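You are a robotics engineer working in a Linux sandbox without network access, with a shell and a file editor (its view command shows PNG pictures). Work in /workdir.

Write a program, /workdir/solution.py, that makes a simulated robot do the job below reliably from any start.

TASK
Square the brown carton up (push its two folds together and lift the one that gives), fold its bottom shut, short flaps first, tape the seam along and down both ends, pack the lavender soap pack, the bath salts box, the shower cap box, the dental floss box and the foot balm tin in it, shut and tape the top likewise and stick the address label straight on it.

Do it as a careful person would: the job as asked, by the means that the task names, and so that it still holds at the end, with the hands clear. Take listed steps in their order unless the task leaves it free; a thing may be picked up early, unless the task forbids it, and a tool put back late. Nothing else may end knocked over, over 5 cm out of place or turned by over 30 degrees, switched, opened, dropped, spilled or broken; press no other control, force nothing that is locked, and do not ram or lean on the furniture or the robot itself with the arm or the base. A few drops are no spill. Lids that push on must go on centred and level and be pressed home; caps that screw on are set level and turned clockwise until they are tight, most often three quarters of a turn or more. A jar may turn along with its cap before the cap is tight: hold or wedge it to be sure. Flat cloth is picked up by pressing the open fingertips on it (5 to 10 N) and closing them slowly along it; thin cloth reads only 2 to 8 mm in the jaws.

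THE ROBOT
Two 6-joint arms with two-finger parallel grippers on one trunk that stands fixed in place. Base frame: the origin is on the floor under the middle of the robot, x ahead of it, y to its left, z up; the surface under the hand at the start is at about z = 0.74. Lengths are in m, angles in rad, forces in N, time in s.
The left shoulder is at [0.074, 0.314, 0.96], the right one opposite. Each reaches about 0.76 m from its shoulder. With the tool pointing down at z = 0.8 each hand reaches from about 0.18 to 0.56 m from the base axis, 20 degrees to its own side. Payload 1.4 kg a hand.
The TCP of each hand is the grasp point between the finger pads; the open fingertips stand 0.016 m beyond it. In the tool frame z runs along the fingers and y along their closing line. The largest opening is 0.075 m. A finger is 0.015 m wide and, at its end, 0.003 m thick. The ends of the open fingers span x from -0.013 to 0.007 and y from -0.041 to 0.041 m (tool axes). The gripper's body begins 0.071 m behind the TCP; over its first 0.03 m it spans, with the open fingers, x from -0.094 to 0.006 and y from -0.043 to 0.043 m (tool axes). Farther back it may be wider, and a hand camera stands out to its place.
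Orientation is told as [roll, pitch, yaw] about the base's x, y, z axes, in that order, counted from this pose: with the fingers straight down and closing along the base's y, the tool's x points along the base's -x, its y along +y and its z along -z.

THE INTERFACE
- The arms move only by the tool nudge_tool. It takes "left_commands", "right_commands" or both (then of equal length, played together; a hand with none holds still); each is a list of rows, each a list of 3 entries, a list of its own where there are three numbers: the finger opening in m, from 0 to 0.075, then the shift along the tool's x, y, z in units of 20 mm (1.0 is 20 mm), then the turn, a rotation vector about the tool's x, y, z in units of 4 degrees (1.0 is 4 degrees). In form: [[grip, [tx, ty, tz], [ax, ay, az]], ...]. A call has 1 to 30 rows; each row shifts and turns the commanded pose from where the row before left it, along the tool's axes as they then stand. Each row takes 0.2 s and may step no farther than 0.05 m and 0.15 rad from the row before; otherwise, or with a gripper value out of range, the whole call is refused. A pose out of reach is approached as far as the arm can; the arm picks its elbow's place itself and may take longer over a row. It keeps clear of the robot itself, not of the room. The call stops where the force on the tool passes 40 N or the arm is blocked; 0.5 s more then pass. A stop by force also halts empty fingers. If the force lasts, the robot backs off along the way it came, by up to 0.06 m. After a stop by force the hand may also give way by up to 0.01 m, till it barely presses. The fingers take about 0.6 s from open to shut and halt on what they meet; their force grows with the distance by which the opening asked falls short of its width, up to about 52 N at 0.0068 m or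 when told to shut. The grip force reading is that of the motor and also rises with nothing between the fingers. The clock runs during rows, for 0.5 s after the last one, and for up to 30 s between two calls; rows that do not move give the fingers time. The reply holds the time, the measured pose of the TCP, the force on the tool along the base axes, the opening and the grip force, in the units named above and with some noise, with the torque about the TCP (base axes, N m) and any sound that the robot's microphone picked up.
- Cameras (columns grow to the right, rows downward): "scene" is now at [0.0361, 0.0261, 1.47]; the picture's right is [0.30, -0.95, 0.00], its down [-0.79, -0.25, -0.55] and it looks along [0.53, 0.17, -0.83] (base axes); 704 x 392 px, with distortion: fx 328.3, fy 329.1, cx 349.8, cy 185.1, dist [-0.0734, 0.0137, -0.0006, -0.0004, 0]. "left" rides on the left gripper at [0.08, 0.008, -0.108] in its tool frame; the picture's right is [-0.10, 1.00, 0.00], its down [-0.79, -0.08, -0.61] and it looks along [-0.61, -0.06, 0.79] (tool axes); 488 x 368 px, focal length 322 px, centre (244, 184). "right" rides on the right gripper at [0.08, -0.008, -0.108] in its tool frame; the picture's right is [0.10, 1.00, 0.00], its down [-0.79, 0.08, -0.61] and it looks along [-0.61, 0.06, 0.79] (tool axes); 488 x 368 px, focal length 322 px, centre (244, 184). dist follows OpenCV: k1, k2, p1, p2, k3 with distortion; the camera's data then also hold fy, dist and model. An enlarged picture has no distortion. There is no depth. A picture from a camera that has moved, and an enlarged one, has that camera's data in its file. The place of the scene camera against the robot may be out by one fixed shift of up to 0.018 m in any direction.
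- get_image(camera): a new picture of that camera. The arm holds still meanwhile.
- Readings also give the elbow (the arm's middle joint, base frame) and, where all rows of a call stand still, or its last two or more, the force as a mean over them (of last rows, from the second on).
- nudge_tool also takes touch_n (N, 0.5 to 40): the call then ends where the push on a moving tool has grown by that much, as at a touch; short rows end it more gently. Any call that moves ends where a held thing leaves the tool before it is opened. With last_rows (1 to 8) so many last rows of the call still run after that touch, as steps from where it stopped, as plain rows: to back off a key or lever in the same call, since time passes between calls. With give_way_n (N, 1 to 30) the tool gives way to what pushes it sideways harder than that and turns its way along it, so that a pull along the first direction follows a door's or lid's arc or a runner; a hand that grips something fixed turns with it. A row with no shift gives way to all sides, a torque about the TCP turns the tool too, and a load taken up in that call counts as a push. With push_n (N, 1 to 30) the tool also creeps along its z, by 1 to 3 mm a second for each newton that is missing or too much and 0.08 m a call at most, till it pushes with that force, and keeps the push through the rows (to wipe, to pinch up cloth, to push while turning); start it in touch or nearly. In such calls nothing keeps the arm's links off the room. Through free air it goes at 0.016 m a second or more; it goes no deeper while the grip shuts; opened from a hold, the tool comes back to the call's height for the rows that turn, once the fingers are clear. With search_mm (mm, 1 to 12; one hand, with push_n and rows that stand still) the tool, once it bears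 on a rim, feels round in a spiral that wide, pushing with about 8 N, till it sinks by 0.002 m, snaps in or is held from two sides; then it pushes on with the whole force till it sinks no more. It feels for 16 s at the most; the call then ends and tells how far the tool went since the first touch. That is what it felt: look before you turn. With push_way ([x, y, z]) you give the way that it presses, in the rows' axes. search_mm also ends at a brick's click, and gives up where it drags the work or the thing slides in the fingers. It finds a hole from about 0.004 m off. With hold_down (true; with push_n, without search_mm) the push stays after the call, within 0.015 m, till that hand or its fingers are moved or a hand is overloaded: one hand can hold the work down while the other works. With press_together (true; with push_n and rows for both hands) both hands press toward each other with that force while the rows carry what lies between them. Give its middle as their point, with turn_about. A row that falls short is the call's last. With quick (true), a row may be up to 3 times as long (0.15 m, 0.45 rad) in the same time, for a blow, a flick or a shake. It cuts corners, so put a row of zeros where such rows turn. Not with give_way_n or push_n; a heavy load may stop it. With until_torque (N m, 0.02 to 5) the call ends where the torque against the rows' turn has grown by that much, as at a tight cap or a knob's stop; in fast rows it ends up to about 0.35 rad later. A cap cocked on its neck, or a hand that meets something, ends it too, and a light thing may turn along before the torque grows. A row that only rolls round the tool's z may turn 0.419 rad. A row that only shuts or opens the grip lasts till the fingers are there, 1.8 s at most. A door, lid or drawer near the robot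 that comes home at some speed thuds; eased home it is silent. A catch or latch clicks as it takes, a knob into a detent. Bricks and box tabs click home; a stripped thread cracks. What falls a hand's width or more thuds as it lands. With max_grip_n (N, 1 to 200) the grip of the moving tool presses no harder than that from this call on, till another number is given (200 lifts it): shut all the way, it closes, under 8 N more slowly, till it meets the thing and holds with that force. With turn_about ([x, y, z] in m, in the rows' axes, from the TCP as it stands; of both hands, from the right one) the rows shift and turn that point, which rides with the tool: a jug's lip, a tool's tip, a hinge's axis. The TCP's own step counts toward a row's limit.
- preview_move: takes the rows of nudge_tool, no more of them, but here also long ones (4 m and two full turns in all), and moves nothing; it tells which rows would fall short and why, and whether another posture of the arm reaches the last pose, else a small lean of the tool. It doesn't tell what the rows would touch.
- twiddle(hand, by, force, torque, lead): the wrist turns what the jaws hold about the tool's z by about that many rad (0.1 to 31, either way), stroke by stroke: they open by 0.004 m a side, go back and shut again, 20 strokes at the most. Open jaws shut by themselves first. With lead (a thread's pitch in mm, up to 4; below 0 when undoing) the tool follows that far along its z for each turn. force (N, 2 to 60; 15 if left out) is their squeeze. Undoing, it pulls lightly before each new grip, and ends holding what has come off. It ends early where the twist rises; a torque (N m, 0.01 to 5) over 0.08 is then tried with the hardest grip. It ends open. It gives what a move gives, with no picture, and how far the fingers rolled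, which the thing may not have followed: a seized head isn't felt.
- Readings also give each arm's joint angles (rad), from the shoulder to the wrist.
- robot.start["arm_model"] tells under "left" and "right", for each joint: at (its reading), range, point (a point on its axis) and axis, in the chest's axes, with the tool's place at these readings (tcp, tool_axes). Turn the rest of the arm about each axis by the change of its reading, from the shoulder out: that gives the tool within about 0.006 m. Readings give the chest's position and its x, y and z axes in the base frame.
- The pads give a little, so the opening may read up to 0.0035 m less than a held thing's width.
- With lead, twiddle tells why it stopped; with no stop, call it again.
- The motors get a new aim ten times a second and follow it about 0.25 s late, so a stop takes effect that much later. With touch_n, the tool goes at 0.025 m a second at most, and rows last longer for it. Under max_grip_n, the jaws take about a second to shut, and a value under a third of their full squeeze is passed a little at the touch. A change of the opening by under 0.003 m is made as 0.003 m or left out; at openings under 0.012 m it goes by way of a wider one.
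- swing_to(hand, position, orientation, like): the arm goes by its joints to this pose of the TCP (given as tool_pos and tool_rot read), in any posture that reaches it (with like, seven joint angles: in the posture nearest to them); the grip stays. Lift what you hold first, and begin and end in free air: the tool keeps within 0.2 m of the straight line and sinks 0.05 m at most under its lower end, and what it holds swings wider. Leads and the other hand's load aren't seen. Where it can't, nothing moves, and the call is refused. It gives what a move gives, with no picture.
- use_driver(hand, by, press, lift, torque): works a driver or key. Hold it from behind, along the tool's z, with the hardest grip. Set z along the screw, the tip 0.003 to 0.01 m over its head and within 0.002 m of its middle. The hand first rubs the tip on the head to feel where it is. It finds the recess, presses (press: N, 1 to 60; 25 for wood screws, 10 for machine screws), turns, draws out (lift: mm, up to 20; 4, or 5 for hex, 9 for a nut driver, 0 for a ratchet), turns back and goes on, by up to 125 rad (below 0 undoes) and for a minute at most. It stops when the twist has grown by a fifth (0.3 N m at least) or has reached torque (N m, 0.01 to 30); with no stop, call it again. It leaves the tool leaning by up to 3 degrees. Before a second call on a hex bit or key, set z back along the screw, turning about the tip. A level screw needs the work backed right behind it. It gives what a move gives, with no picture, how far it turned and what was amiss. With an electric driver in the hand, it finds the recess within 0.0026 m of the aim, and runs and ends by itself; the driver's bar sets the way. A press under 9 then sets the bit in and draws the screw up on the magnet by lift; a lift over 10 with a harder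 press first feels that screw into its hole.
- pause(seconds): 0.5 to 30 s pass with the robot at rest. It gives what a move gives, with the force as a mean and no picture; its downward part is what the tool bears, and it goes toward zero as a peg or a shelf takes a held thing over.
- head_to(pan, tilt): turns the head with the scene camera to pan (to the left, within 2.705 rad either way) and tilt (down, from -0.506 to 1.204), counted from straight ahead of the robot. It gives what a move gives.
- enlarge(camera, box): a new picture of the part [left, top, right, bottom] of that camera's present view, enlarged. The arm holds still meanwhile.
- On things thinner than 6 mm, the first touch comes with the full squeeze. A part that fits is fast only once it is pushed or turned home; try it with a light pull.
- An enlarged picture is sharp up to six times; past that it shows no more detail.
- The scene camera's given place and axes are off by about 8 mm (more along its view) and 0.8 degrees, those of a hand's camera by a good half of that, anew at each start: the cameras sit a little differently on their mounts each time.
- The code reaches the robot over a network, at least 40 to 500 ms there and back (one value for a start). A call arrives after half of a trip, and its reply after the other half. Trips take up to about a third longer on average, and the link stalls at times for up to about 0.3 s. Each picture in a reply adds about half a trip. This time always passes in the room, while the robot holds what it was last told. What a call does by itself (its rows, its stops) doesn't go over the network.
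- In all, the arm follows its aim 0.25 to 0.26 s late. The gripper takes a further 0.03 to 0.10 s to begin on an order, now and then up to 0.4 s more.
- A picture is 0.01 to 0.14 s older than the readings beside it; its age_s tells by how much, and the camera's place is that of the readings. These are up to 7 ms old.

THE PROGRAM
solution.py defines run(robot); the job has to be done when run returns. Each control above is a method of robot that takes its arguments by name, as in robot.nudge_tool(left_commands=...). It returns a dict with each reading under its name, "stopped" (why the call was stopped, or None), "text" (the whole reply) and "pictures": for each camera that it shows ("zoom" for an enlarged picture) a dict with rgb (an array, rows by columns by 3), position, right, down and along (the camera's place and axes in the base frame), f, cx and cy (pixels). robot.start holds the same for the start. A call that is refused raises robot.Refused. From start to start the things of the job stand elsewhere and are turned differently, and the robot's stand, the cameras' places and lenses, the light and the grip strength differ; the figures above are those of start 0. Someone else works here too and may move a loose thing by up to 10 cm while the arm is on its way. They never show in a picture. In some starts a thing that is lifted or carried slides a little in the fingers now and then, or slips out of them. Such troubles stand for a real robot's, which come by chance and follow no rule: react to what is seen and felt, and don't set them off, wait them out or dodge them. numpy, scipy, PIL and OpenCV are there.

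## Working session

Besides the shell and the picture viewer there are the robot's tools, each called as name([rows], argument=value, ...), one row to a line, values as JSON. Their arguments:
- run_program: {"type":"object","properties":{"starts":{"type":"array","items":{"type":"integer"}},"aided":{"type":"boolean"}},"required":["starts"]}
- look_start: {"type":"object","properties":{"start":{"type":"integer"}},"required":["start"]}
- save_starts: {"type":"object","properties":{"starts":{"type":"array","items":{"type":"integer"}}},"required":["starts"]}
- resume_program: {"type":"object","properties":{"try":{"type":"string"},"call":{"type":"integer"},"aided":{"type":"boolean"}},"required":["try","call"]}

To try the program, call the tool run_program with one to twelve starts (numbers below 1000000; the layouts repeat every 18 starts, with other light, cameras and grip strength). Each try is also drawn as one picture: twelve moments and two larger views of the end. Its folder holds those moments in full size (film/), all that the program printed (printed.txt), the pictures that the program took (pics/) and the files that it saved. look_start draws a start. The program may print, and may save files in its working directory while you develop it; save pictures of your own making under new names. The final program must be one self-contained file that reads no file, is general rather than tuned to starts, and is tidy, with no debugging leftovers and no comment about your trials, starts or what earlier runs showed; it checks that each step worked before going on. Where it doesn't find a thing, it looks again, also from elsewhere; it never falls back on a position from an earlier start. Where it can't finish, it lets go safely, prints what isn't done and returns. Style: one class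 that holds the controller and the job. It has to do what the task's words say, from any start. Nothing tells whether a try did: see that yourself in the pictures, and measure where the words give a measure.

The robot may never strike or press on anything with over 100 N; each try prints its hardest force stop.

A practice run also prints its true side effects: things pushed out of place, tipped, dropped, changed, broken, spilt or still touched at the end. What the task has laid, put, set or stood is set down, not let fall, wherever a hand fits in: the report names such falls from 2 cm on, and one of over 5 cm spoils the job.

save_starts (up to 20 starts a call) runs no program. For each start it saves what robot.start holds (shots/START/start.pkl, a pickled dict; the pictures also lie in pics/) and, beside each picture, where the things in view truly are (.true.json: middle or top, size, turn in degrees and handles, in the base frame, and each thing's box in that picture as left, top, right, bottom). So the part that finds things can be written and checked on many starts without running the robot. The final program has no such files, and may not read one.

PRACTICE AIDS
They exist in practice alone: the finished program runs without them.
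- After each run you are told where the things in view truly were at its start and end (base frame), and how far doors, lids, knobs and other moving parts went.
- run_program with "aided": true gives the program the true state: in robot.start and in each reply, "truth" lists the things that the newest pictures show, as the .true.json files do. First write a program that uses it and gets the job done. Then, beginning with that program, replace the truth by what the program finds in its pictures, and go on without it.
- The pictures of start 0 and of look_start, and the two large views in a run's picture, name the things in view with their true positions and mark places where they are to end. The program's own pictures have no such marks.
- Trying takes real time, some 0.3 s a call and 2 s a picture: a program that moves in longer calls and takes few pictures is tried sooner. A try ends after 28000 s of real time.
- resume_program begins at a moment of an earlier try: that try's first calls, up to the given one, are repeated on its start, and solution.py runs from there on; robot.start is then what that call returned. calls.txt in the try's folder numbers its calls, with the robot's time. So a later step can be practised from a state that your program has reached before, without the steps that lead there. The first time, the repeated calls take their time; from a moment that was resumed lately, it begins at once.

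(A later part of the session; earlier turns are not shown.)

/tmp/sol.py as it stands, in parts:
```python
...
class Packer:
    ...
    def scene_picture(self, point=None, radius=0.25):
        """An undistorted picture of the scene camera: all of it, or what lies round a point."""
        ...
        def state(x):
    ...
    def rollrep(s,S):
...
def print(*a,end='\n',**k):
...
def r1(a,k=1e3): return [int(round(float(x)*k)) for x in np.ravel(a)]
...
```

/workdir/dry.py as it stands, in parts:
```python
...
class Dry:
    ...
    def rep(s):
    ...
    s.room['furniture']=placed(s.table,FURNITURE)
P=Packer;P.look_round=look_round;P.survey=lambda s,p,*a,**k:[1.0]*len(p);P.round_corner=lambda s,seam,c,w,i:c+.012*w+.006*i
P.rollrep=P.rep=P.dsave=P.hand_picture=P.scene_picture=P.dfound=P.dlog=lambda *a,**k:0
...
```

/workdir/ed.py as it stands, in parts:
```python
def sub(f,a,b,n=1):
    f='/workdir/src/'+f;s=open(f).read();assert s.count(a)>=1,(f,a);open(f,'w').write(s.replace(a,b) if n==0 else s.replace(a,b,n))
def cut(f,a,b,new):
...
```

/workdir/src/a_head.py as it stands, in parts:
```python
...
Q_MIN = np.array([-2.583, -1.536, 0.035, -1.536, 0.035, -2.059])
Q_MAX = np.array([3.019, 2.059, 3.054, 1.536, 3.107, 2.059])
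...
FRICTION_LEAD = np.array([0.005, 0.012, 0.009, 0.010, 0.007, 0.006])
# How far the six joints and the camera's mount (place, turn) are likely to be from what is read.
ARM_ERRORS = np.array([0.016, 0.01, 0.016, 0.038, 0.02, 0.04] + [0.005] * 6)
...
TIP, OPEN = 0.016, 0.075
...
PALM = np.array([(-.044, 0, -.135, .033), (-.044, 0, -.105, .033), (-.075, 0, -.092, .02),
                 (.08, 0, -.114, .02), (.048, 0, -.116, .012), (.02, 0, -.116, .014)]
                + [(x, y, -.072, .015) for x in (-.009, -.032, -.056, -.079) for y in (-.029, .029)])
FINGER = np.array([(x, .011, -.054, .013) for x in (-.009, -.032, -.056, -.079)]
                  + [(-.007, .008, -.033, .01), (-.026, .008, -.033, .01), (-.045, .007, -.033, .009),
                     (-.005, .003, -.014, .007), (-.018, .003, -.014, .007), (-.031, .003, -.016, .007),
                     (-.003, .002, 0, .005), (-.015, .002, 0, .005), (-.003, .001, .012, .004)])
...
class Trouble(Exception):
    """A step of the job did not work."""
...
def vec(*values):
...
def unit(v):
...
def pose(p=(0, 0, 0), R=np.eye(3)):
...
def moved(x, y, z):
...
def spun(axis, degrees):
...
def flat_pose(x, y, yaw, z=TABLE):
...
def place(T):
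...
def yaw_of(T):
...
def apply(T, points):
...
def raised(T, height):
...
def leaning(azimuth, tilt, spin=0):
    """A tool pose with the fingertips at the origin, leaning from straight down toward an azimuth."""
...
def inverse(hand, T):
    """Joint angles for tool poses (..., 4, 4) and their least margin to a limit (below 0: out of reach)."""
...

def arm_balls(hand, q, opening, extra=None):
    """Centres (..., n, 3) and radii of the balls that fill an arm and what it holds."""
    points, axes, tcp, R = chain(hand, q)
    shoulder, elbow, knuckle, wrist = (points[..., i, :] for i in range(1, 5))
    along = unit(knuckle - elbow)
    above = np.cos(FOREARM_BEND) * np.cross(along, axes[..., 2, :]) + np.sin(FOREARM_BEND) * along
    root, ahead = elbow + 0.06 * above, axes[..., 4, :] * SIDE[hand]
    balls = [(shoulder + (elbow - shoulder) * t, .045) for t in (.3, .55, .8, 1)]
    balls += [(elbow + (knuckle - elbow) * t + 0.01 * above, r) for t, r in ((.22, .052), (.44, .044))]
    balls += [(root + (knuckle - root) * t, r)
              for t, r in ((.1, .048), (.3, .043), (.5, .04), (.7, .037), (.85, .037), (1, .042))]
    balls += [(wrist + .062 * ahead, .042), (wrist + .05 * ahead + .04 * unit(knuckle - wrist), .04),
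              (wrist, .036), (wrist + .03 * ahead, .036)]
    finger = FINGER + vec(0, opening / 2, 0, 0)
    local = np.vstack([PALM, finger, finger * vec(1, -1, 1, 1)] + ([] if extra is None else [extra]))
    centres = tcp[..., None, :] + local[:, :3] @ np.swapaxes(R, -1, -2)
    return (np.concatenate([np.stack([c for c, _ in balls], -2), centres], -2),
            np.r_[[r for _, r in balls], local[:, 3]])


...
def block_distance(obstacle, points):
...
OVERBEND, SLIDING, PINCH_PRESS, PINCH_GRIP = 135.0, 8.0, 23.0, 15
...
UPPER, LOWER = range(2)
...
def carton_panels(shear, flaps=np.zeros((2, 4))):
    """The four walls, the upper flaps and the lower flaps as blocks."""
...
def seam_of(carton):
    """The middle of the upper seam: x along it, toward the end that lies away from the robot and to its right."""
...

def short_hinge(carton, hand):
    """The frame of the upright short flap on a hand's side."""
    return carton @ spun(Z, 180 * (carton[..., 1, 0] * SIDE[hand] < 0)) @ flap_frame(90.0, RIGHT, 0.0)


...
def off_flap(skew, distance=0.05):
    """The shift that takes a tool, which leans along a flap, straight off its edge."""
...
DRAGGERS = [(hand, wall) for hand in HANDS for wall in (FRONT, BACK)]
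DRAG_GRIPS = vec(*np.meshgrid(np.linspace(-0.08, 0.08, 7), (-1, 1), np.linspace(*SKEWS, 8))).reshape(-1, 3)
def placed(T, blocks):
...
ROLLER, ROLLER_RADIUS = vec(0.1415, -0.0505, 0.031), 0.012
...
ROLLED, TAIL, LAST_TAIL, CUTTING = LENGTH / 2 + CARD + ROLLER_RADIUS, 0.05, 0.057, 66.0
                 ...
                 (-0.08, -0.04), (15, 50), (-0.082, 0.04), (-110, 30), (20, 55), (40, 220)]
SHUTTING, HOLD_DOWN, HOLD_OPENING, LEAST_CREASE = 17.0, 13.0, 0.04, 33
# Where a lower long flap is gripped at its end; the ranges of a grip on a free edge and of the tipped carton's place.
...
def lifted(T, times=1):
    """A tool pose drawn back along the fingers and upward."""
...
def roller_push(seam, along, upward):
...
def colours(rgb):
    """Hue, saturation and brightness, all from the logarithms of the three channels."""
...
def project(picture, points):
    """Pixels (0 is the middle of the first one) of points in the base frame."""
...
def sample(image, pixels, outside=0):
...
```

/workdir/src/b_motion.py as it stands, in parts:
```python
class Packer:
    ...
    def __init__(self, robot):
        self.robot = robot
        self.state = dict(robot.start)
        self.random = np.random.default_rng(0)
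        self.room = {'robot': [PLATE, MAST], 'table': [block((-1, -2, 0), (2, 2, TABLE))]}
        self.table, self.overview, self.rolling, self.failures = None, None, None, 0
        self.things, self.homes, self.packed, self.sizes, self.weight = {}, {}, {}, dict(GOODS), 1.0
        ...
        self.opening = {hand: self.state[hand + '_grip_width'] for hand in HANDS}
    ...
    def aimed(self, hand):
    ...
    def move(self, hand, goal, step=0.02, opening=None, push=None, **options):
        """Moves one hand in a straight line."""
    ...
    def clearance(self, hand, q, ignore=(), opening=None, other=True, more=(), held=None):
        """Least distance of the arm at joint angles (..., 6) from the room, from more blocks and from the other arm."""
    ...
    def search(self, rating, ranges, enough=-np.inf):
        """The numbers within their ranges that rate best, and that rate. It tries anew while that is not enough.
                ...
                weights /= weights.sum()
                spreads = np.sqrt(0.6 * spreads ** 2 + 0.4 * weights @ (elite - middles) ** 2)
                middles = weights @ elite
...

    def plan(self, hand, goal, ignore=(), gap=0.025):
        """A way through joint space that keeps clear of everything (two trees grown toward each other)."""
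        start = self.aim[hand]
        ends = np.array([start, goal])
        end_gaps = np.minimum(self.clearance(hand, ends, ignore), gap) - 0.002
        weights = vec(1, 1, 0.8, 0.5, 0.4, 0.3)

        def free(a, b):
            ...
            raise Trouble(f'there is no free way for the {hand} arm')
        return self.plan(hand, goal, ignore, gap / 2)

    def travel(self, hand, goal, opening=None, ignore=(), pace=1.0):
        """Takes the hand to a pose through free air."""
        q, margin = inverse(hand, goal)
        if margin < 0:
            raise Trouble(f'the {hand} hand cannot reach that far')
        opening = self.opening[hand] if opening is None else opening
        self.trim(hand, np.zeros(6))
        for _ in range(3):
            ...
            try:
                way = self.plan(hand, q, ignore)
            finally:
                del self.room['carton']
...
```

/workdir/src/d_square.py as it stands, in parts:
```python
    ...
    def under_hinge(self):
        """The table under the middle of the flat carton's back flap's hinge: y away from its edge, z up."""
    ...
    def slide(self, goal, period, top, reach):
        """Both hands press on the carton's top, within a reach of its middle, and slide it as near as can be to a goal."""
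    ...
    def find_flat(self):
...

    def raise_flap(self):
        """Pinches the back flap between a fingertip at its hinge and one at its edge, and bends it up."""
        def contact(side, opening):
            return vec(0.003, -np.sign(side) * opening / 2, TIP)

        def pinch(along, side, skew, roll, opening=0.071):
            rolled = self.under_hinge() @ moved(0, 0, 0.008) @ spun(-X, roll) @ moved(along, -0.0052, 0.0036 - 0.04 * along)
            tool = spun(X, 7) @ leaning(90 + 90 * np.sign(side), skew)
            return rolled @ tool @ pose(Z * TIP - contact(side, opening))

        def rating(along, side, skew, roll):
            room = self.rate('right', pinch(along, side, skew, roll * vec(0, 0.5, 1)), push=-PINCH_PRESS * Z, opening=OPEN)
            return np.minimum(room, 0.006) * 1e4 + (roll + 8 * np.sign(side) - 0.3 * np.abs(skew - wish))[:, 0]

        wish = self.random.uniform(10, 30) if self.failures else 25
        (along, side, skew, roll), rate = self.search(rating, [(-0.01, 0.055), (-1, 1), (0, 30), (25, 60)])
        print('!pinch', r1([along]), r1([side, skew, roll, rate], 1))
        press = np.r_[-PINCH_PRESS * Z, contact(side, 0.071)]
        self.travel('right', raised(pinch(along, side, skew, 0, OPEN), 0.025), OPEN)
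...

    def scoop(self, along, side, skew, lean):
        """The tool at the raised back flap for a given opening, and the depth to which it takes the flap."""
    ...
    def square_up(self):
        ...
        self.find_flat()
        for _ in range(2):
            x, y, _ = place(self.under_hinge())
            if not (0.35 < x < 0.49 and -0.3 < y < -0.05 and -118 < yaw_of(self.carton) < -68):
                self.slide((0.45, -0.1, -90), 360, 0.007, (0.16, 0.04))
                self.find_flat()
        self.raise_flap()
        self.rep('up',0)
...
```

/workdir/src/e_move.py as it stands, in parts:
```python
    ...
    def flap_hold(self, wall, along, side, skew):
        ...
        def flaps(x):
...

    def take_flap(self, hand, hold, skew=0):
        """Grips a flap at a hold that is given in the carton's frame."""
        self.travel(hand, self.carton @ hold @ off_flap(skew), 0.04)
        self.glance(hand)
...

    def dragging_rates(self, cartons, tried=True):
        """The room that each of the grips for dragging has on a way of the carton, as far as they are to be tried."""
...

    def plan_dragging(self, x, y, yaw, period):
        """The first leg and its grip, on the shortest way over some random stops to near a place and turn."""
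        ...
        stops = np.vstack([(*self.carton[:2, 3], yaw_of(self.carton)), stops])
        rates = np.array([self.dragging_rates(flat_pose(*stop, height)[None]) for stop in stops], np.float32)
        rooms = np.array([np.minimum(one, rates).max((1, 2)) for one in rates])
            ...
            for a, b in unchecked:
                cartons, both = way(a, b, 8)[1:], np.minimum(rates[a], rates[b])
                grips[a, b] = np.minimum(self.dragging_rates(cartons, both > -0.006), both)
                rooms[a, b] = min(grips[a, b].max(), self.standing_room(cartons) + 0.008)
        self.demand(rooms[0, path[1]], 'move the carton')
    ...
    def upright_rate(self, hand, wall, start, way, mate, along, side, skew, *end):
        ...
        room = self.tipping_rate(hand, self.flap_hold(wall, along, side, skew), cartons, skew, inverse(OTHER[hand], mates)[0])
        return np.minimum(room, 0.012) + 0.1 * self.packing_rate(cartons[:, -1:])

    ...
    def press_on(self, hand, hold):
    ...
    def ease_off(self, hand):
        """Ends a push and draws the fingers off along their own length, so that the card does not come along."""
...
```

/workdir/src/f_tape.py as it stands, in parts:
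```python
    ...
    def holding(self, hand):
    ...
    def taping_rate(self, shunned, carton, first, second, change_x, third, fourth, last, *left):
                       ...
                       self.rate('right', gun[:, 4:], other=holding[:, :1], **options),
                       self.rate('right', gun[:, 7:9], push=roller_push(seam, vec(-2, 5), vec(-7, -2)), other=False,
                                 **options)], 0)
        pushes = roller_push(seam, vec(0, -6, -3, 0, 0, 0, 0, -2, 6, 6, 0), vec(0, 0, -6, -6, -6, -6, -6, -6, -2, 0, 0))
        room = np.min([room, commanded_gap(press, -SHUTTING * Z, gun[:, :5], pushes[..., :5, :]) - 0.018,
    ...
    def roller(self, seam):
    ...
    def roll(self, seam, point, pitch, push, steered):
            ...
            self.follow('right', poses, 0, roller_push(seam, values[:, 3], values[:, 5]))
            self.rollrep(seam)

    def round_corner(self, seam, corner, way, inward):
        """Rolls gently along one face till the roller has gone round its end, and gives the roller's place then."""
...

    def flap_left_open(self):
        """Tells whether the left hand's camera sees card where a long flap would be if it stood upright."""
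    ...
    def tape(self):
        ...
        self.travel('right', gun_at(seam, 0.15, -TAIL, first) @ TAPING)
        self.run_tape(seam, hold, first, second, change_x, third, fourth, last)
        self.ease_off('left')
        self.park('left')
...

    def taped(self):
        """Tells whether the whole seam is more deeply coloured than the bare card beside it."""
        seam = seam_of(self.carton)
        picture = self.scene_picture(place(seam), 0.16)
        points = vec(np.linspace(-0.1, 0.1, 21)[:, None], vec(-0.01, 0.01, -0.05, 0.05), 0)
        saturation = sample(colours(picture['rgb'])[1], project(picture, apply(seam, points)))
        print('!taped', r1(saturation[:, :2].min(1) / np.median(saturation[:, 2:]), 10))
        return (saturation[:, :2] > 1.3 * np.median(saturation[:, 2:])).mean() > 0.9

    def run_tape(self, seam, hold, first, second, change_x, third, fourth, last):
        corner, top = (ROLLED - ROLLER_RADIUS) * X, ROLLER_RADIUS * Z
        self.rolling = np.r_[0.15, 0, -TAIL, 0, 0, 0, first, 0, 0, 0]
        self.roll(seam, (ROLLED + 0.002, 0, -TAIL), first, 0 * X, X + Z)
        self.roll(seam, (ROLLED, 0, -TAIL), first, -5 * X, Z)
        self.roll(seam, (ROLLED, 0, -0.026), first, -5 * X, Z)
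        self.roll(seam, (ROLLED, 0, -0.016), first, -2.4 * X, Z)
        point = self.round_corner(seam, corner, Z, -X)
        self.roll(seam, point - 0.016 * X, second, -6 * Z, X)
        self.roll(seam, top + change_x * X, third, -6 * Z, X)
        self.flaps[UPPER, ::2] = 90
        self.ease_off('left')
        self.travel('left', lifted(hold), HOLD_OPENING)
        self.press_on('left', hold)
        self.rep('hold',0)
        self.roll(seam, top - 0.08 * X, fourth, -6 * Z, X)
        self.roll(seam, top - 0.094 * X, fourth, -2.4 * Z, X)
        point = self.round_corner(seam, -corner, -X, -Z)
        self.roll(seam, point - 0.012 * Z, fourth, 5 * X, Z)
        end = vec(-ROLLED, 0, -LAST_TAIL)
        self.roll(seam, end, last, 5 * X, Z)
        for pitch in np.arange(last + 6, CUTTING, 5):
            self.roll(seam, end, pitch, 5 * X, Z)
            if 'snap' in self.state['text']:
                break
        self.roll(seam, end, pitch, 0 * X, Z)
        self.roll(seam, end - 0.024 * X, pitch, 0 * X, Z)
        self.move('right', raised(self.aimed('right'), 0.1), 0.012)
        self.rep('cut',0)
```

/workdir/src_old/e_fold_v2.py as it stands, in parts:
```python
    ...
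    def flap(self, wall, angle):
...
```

View /workdir/v/a.png

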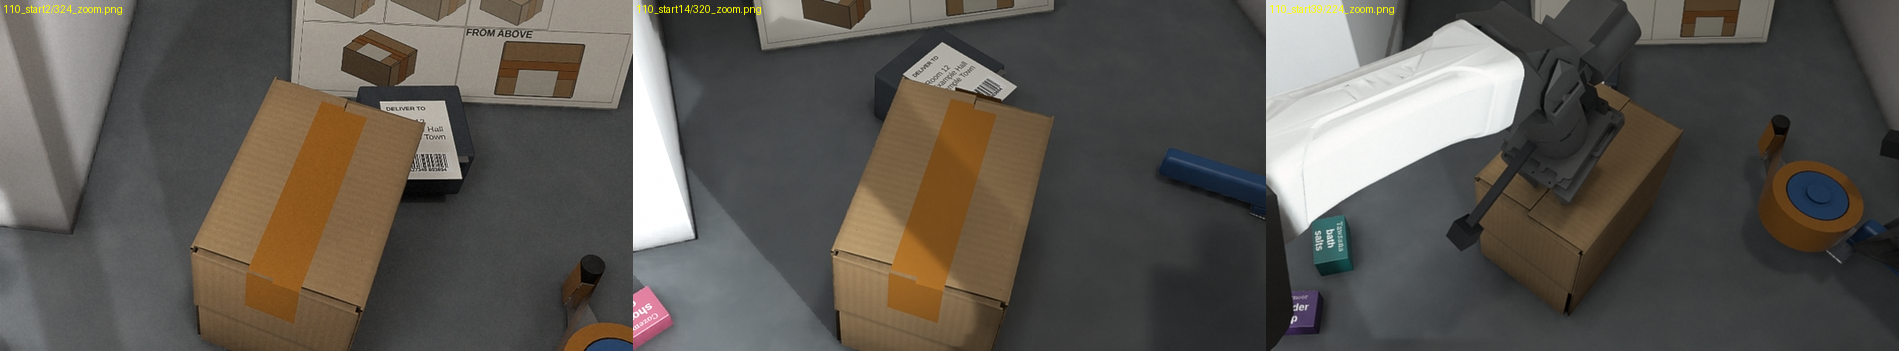

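```bash
cd /workdir; cat > /tmp/p.py <<'E'
from ed import *
f='f_tape.py'
sub(f,'''            self.rollrep(seam)
''','''            self.sounds += [(sound, *self.roller(seam)[::2]) for sound in ('rip', 'snap') if sound in self.state['text']]
            self.rollrep(seam)
''')
cut(f,"    def round_corner(","    def flap_left_open",'''    def steer_from(self, point):
        """Takes a point as the one to which the roller is steered, without changing the command."""
        self.rolling[7:] += self.rolling[:3] - point
        self.rolling[:3] = point

    def roll_up(self, seam, pitch):
        """Rolls gently up the end wall till the roller sinks in at its edge, and lifts it over so that it cannot jump."""
        level = self.roller(seam)[0]
        for _ in range(16):
            x, _, z = self.roller(seam)
            if x < level - 0.003:
                self.steer_from(vec(x, 0, z))
                break
            self.roll(seam, self.rolling[:3] + 0.003 * Z, pitch, -GENTLY * X, Z)
        else:
            raise Trouble('the tape gun does not get up the wall')
        if x > level - 0.018:
            self.rolling[7] = 0
            self.roll(seam, (x, 0, z), pitch, 0 * X, Z)
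            for x in (x, level - 0.019, level - 0.019):
                self.roll(seam, (x, 0, z + 0.008), pitch, 0 * X, X + Z)
        self.roll(seam, (x, 0, ROLLER_RADIUS), pitch, -ALONG_TOP * Z, X)

    def roll_down(self, seam, pitch):
        """Rolls gently along the top till the roller has dropped round its end."""
        level = self.roller(seam)[2]
        for _ in range(20):
            sunk = level - self.roller(seam)[2]
            if sunk > 0.018:
                return self.steer_from(vec(-ROLLED, 0, level - sunk))
            step = -0.004 * X if sunk < 0.005 else vec(-0.002, 0, -0.003)
            self.roll(seam, self.rolling[:3] + step, pitch, 1.2 * X * (sunk > 0.011) - GENTLY * Z, X * (sunk < 0.005))
        raise Trouble('the tape gun does not get round the corner')

''')
sub(f,'''        self.run_tape(seam, hold, first, second, change_x, third, fourth, last)
        self.ease_off('left')''','''        self.rolling, self.sounds = np.r_[0.15, 0, -TAIL, 0, 0, 0, first, 0, 0, 0], []
        try:
            self.run_tape(seam, hold, second, change_x, third, fourth, last)
        finally:
            self.lift_gun(seam)
        self.ease_off('left')''')
cut(f,"    def taped(self)",None,'''    def taped(self):
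        """Tells whether the tape was heard to run unbroken, and the whole seam is more deeply coloured than bare card."""
        seam = seam_of(self.carton)
        picture = self.scene_picture(place(seam), 0.16)
        points = vec(np.linspace(-0.1, 0.1, 21)[:, None], vec(-0.01, 0.01, -0.05, 0.05), 0)
        saturation = sample(colours(picture['rgb'])[1], project(picture, apply(seam, points)))
        print('!taped', r1(saturation[:, :2].min(1) / np.median(saturation[:, 2:]), 10))
        return ((saturation[:, :2] > 1.3 * np.median(saturation[:, 2:])).all()
                and any(sound == 'rip' and x < 0 and z < -0.02 for sound, x, z in self.sounds)
                and not any(sound == 'snap' and z > -0.03 for sound, x, z in self.sounds))

    def run_tape(self, seam, hold, second, change_x, third, fourth, last):
        first, top, end = self.rolling[6], ROLLER_RADIUS * Z, vec(-ROLLED, 0, -LAST_TAIL)
        self.roll(seam, (ROLLED + 0.002, 0, -TAIL), first, 0 * X, X + Z)
        self.roll(seam, (ROLLED, 0, -TAIL), first, -ALONG_WALL * X, Z)
        self.roll(seam, (ROLLED, 0, -0.018), first, -ALONG_WALL * X, Z)
        if not self.sounds:
            raise Trouble('the tape does not take on the wall')
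        self.roll(seam, (ROLLED, 0, -0.012), first, -GENTLY * X, Z)
        self.roll_up(seam, first)
        self.roll(seam, top + 0.08 * X, second, -ALONG_TOP * Z, X)
        self.roll(seam, top + change_x * X, third, -ALONG_TOP * Z, X)
        self.flaps[UPPER, ::2] = 90
        self.ease_off('left')
        self.travel('left', lifted(hold), HOLD_OPENING)
        self.press_on('left', hold)
        self.rep('hold',0)
        self.roll(seam, top - 0.08 * X, fourth, -ALONG_TOP * Z, X)
        self.roll(seam, top - 0.094 * X, fourth, -GENTLY * Z, X)
        self.roll_down(seam, fourth)
        self.roll(seam, self.rolling[:3] - 0.012 * Z, fourth, ALONG_WALL * X, Z)
        self.roll(seam, end, last, ALONG_WALL * X, Z)
        for pitch in np.arange(last + 6, CUTTING, 5):
            self.roll(seam, end, pitch, ALONG_WALL * X, Z)
            if 'snap' in self.state['text']:
                break
        self.rep('cut',0)

    def lift_gun(self, seam):
        """Takes the roller off the carton, from wherever it has got to."""
        if not self.holding('right'):
            return
        (x, _, z), pitch = self.rolling[:3], self.rolling[6]
        self.roll(seam, (x, 0, z), pitch, 0 * X, Z)
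        self.roll(seam, (x + 0.024 * np.sign(x), 0, z) if z < 0.008 else (x, 0, z + 0.02), pitch, 0 * X, Z)
        self.move('right', raised(self.aimed('right'), min(0.05 - z, 0.1)), 0.012)
''')
sub(f,"push=roller_push(seam, vec(-2, 5), vec(-7, -2))","push=roller_push(seam, vec(-2, ALONG_WALL), vec(-ALONG_TOP, -2))")
sub(f,"vec(0, 0, -6, -6, -6, -6, -6, -6, -2, 0, 0))","vec(0, 0, -6, -8, -8, -8, -8, -8, -2, 0, 0))")
sub('a_head.py',"SHUTTING, HOLD_DOWN,","ALONG_WALL, ALONG_TOP, GENTLY = 6.0, 8.0, 2.6\nSHUTTING, HOLD_DOWN,")
sub('b_motion.py',"self.table, self.overview, self.rolling, self.failures = None, None, None, 0","self.table, self.overview, self.rolling, self.sounds, self.failures = None, None, None, [], 0")

# way finding
f='b_motion.py'
sub(f,'''    def plan(self, hand, goal, ignore=(), gap=0.025):
        """A way through joint space that keeps clear of everything (two trees grown toward each other)."""
        start = self.aim[hand]
        ends = np.array([start, goal])
        end_gaps = np.minimum(self.clearance(hand, ends, ignore), gap) - 0.002
        weights = vec(1, 1, 0.8, 0.5, 0.4, 0.3)
''','''    def way_out(self, hand, q, ignore):
        """Joint angles that lead as directly as can be from a tight place to where there is room."""
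        way = [q]
        while len(way) < 7 and (room := self.clearance(hand, way[-1], ignore)) < 0.03:
            trials = way[-1] + vec(0.015, 0.03, 0.045)[:, None, None] * unit(self.random.normal(size=(400, 6))) / SWEEPS
            within = np.minimum(trials - Q_MIN, Q_MAX - trials).min(-1) > 0.02
            gains = (self.clearance(hand, trials, ignore) - room) * within / vec(1, 2, 3)[:, None]
            best = gains.min(0).argmax()
            if gains[:, best].min() < 0.0008:
                break
            way.append(trials[-1, best])
        return way

    def plan(self, hand, start, goal, ignore=(), gap=0.025):
        """A way through joint space that keeps clear of everything (two trees grown toward each other)."""
        ends = np.array([start, goal])
        end_gaps = np.minimum(self.clearance(hand, ends, ignore), gap) - 0.002
''')
s=open('/workdir/src/'+f).read();i=s.index('    def plan(');s=s[:i]+s[i:].replace('* weights','* SWEEPS').replace('self.plan(hand, goal, ignore, gap / 2)','self.plan(hand, start, goal, ignore, gap / 2)');open('/workdir/src/'+f,'w').write(s)
sub(f,"                way = self.plan(hand, q, ignore)\n","                out, back = self.way_out(hand, self.aim[hand], ignore), self.way_out(hand, q, ignore)\n                way = out[:-1] + self.plan(hand, out[-1], back[-1], ignore) + back[-2::-1]\n")
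sub(f,'''        if margin < 0:
            raise Trouble(f'the {hand} hand cannot reach that far')
        opening = self.opening[hand] if opening is None else opening
''','''        if margin < -0.1:
            raise Trouble(f'the {hand} hand cannot reach that far')
        q, opening = np.clip(q, Q_MIN + 0.02, Q_MAX - 0.02), self.opening[hand] if opening is None else opening
''')
sub('a_head.py',"# How far the six joints and","# How far each joint's turn takes the arm, as compared with the first one's.\nSWEEPS = np.array([1, 1, 0.8, 0.5, 0.4, 0.3])\n# How far the six joints and")

# flap grips
sub('a_head.py','''def arm_balls(hand, q, opening, extra=None):''','''def hand_balls(opening):
    finger = FINGER + vec(0, opening / 2, 0, 0)
    return np.vstack([PALM, finger, finger * vec(1, -1, 1, 1)])


def arm_balls(hand, q, opening, extra=None):''')
sub('a_head.py','''    finger = FINGER + vec(0, opening / 2, 0, 0)
    local = np.vstack([PALM, finger, finger * vec(1, -1, 1, 1)] + ([] if extra is None else [extra]))
''','''    local = np.vstack([hand_balls(opening)] + ([] if extra is None else [extra]))
''')
f='e_move.py'
sub(f,'''    def take_flap(self, hand, hold, skew=0):''','''    def flap_opening(self):
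        """How wide the fingers open to take a long flap. Two that are bent in leave little room between them."""
        return 0.04 if self.flaps[UPPER, ::2].sum() < 70 else 0.024

    def flap_room(self, wall, along, side, skew):
        """How far the open hand stays from the carton on its way to a grip on a flap."""
        balls = hand_balls(self.flap_opening())
        centres = apply(self.flap_hold(wall, along, side, skew) @ off_flap(skew, vec(0, 0.017, 0.034, 0.05)), balls[:, :3])
        return np.min([(block_distance(panel, centres) - balls[:, 3]).min((-1, -2))
                       for panel in carton_panels(self.shear, self.flaps)[:8]], 0)

    def take_flap(self, hand, hold, skew=0):''')
sub(f,"self.carton @ hold @ off_flap(skew), 0.04)","self.carton @ hold @ off_flap(skew), self.flap_opening())")
cut(f,"    def dragging_rates(","    def plan_dragging",'''    def dragging_rates(self, cartons, most):
        """The room that each of the grips for dragging has on a way of the carton, where it is known to have that at most."""
        panels, rates = carton_panels(self.shear, self.flaps)[:8], np.where(most > -0.006, 0.0, -1)
        for (hand, wall), row in zip(DRAGGERS, rates):
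            poses, some = cartons @ self.flap_hold(wall, *DRAG_GRIPS.T[..., None]), row == 0
            row[some] = np.minimum(inverse(hand, poses[some])[1].min(-1), 0)
            if (some := row == 0).any():
                others = placed(cartons, panels[4:4 + wall] + panels[5 + wall:])
                row[some] = np.minimum(self.rate(hand, poses[some], (), opening=0.004, other=False, more=others),
                                       self.rate(hand, poses[some, -1:] @ off_flap(DRAG_GRIPS[some, 2:]), (), opening=0.036, other=False))
        return np.minimum(np.minimum(rates, 0.008) - 0.003 * np.abs(DRAG_GRIPS[:, 0]), most)

''')
sub(f,"        rates = np.array([self.dragging_rates(flat_pose(*stop, height)[None]) for stop in stops], np.float32)","        most = np.array([self.flap_room(wall, *DRAG_GRIPS.T[..., None]) + 0.002 for _, wall in DRAGGERS])\n        rates = np.array([self.dragging_rates(flat_pose(*stop, height)[None], most) for stop in stops], np.float32)")
sub(f,'''                cartons, both = way(a, b, 8)[1:], np.minimum(rates[a], rates[b])
                grips[a, b] = np.minimum(self.dragging_rates(cartons, both > -0.006), both)
''','''                cartons = way(a, b, 8)[1:]
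                grips[a, b] = self.dragging_rates(cartons, np.minimum(rates[a], rates[b]))
''')
sub(f,"        return np.minimum(room, 0.012) + 0.1 * self.packing_rate","        room = np.minimum(room, self.flap_room(wall, along, side, skew) + 0.004)\n        return np.minimum(room, 0.012) + 0.1 * self.packing_rate")

# pinch
f='d_square.py'
sub(f,'''    def raise_flap(self):
        """Pinches the back flap between a fingertip at its hinge and one at its edge, and bends it up."""
        def contact(side, opening):
            return vec(0.003, -np.sign(side) * opening / 2, TIP)

        def pinch(along, side, skew, roll, opening=0.071):
            rolled = self.under_hinge() @ moved(0, 0, 0.008) @ spun(-X, roll) @ moved(along, -0.0052, 0.0036 - 0.04 * along)
            tool = spun(X, 7) @ leaning(90 + 90 * np.sign(side), skew)
            return rolled @ tool @ pose(Z * TIP - contact(side, opening))

        def rating(along, side, skew, roll):
            room = self.rate('right', pinch(along, side, skew, roll * vec(0, 0.5, 1)), push=-PINCH_PRESS * Z, opening=OPEN)
            return np.minimum(room, 0.006) * 1e4 + (roll + 8 * np.sign(side) - 0.3 * np.abs(skew - wish))[:, 0]

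        wish = self.random.uniform(10, 30) if self.failures else 25
        (along, side, skew, roll), rate = self.search(rating, [(-0.01, 0.055), (-1, 1), (0, 30), (25, 60)])
        print('!pinch', r1([along]), r1([side, skew, roll, rate], 1))
        press =''','''    def pinch(self, along, side, skew, roll, opening=0.071):
        """The tool with one fingertip at the back flap's hinge, rolled about that hinge."""
        rolled = self.under_hinge() @ moved(0, 0, 0.008) @ spun(-X, roll) @ moved(along, -0.0052, 0.0036 - 0.04 * along)
        return rolled @ spun(X, 7) @ leaning(90 + 90 * np.sign(side), skew) @ pose(Z * TIP - contact(side, opening))

    def plan_pinch(self):
        """The numbers of the pinch that rolls the farthest, and whether it has room and rolls far enough."""
        def rating(along, side, skew, roll):
            room = self.rate('right', self.pinch(along, side, skew, roll * vec(0, 0.5, 1)), push=-PINCH_PRESS * Z, opening=OPEN)
            return np.minimum(room - 0.008, 0) * 1e4 + (roll + 8 * np.sign(side) - 0.3 * np.abs(skew - wish))[:, 0]

        wish = self.random.uniform(10, 30) if self.failures else 25
        choice, rate = self.search(rating, [(-0.01, 0.055), (-1, 1), (0, 30), (25, 60)])
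        print('!pinch', r1(choice[0]), r1([*choice[1:], rate], 1))
        return choice, rate > 47

    def raise_flap(self):
        """Pinches the back flap between a fingertip at its hinge and one at its edge, and bends it up."""
        along, side, skew, roll = self.plan_pinch()[0]
        pinch = partial(self.pinch, along, side, skew)
        press =''')
s=open('/workdir/src/'+f).read();i=s.index('    def raise_flap');j=s.index('    def scoop');s=s[:i]+s[i:j].replace('pinch(along, side, skew, ','pinch(')+s[j:];open('/workdir/src/'+f,'w').write(s)
sub('a_head.py','''def short_hinge(''','''def contact(side, opening):
    """The fingertip that bears on the flat carton in a pinch, in tool axes."""
    return vec(0.003, -np.sign(side) * opening / 2, TIP)


def short_hinge(''')
sub(f,'''        for _ in range(2):
            x, y, _ = place(self.under_hinge())
            if not (0.35 < x < 0.49 and -0.3 < y < -0.05 and -118 < yaw_of(self.carton) < -68):
                self.slide((0.45, -0.1, -90), 360, 0.007, (0.16, 0.04))
                self.find_flat()
''','''        for attempt in range(2):
            x, y, _ = place(self.under_hinge())
            handy = 0.35 < x < 0.49 and -0.3 < y < -0.05 and -118 < yaw_of(self.carton) < -68
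            if handy and self.plan_pinch()[1] and (attempt or self.failures % 3 < 2):
                break
            self.slide((0.45, -0.1, -90), 360, 0.007, (0.16, 0.04))
            self.find_flat()
''')
E
PYTHONPATH=. python3 /tmp/p.py; sed -i 's/P.round_corner=lambda s,seam,c,w,i:c+.012\*w+.006\*i/P.roll_up=lambda s,seam,p:s.steer_from(vec(.106,0,.012));P.roll_down=lambda s,seam,p:s.steer_from(vec(-ROLLED,0,-.006))/; s/r={.stopped.:None,.text.:..}/r={"stopped":None,"text":"(rip"}/' dry.py; ./mk.sh e.py; time ./dryall.sh 1 17; grep -h "!drag\|!pinch\|!slide" /tmp/dry/{1,17}.txt | cut -c1-110
```

```text
1 calls 472 cpu 106 drags 10 gaps 3 
17 calls 553 cpu 144 drags 8 gaps 6 ? step 2 there is no room to square the carton up square_up:1620 plan_squaring:1561 demand:877 ? step 2 there is no room to square the carton up square_up:1620 plan_squaring:1561 demand:877 ? step 2 there is no room to square the carton up square_up:1620 plan_squaring:1561 demand:877 
!pinch [-10] [1, 24, 30, 38]
!slide [  0.48  -0.11 -23.38  -0.     0.    -0.14  -0.04  48.25  24.36 -71.61   0.13  -0.03   3.79   0.39 138.
!pinch [-2] [0, 30, 55, 62]
!pinch [7] [1, 30, 55, 62]
!drag 1 [6] right 0 [ 0.    1.   37.57] [388, -127, 257] [0]
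!drag 1 [8] left 0 [ 0.   -1.   24.86] [390, -122, -92] [0]
!drag 1 [8] left 0 [ 0. -1. 63.] [414, -168, -76] [0]
!drag 1 [6] left 0 [-0.08 -1.   63.  ] [437, -242, -40] [0]
!drag 1 [8] left 0 [  0.  -1. -26.] [368, -155, -156] [0]
!drag 1 [8, 8] right 0 [ 0.    1.   -0.57] [373, -148, 128] [375, -127, -326] [0]
!drag 1 [8] right 0 [ 0.   -1.   -0.57] [374, -124, 38] [0]
!drag 1 [8] right 0 [ 0.   -1.   12.14] [375, -124, 80] [0]
!drag 1 [8] left 0 [ 0.    1.   -0.57] [374, -122, 91] [0]
!drag 1 [8] left 0 [ 0.08  1.   63.  ] [437, -227, 130] [0]
!slide [   0.39   -0.09    7.79    0.      0.      0.09   -0.03 -173.75   16.43  -97.07   -0.08    0.04   38.2
!slide [  0.38  -0.15   7.47  -0.     0.    -0.15  -0.01 -32.5    0.    36.23   0.14   0.03 -72.27   0.   114.
!slide [   0.38   -0.15   -0.87   -0.01   -0.     -0.14   -0.02   15.7     0.    102.7     0.11    0.04  178.4
!pinch [-10] [0, 0, 51, 45]
!slide [   0.38   -0.15    0.94   -0.     -0.     -0.13    0.01  157.95    0.11  154.07    0.14    0.01 -154.6
!slide [ 0.38 -0.15 -0.66 -0.   -0.   -0.15  0.01  2.77  0.26 92.63  0.15 -0.02 42.34  0.   85.04] [8]
!pinch [55] [-1, 29, 49, 41]
!slide [   0.38   -0.15    0.11   -0.01    0.     -0.15    0.03   -0.98    0.4    34.73    0.16    0.01 -174.7
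!slide [  0.38  -0.15  -0.81  -0.     0.    -0.15  -0.04 -17.24   0.    62.77   0.15   0.01 -42.52   0.09  60.
!pinch [-10] [0, 0, 51, 44]
!slide [  0.38  -0.15   0.89  -0.    -0.    -0.15   0.02   2.58   0.    27.48   0.16   0.01 109.43   0.    25.
!slide [   0.38   -0.15   -0.06   -0.     -0.01   -0.15   -0.03 -167.65    0.    -74.19    0.13   -0.01  -27.4
!pinch [-10] [0, 0, 51, 47]
!drag 1 [8] left 0 [ 0.  1. 63.] [329, -102, 81] [0]
!drag 1 [8] left 0 [ 0.    1.   -0.57] [349, -116, 90] [0]
!drag 1 [7] left 0 [ 0.08  1.   63.  ] [395, -252, 135] [0]
!drag 1 [8, 8] left 2 [ 0.    1.   24.86] [321, -153, 318] [324, -156, -149] [0]
!drag 1 [8] right 0 [ 0.    1.   -0.57] [328, -157, -148] [0]
!drag 1 [8] right 0 [ 0.    1.   -0.57] [339, -134, -102] [0]
!drag 1 [8] left 0 [ 0.   -1.   24.86] [331, -157, -92] [0]
!drag 1 [6] left 2 [ 0.08  1.   63.  ] [414, -280, -64] [0]
!slide [ 0.42 -0.09  4.47 -0.06  0.02 -0.1   0.02 16.08 26.58 93.33  0.07 -0.02 77.19  0.   17.42] [11]
real	2m25.175s
user	4m10.355s
sys	0m0.278s
```

```bash
cd /workdir && ls && wc -l src/*.py
```

```text
__pycache__
an.py
cal.py
cal10.py
cal2.py
cal5.py
cal6.py
cal7.py
cal8.py
cal9.py
cr1.py
cr2.py
dev.py
dry.py
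dryall.sh
e.py
e1.py
e2.py
e_probe.py
e_probe2.py
ed.py
fa1.py
fa2.py
fa3.py
fa4.py
fa5.py
fa6.py
g.py
gl1.py
gl2.py
gl3.py
gl4.py
keep_099.py
keep_102.py
lay
lg.sh
lib.py
m1.py
m10.py
m11.py
m12.py
m13.py
m14.py
m15.py
m16.py
m17.py
m18.py
m2.py
m3.py
m4.py
m5.py
m6.py
m7.py
m8.py
m9.py
mk.sh
mont.py
ov.py
pf.py
pics
pk1.py
pl.py
plan.py
plot.py
pv.py
rip.py
runs
s1.py
s10.py
s2.py
s3.py
s4.py
s5.py
s6.py
s7.py
s8.py
s9.py
savelay.py
shots
show.sh
solution.py
sq.py
src
src_old
start0
t.py
t1.py
t2.py
t3.py
top.py
v
vis.py
   677 src/a_head.py
   297 src/b_motion.py
   175 src/c_finding.py
   246 src/c_vision.py
   260 src/d_square.py
    99 src/e_fold.py
   334 src/e_move.py
   271 src/f_tape.py
   155 src/g_pack.py
    85 src/h_label.py
    51 src/w_job.py
    90 src/x_dev.py
  2740 total
```

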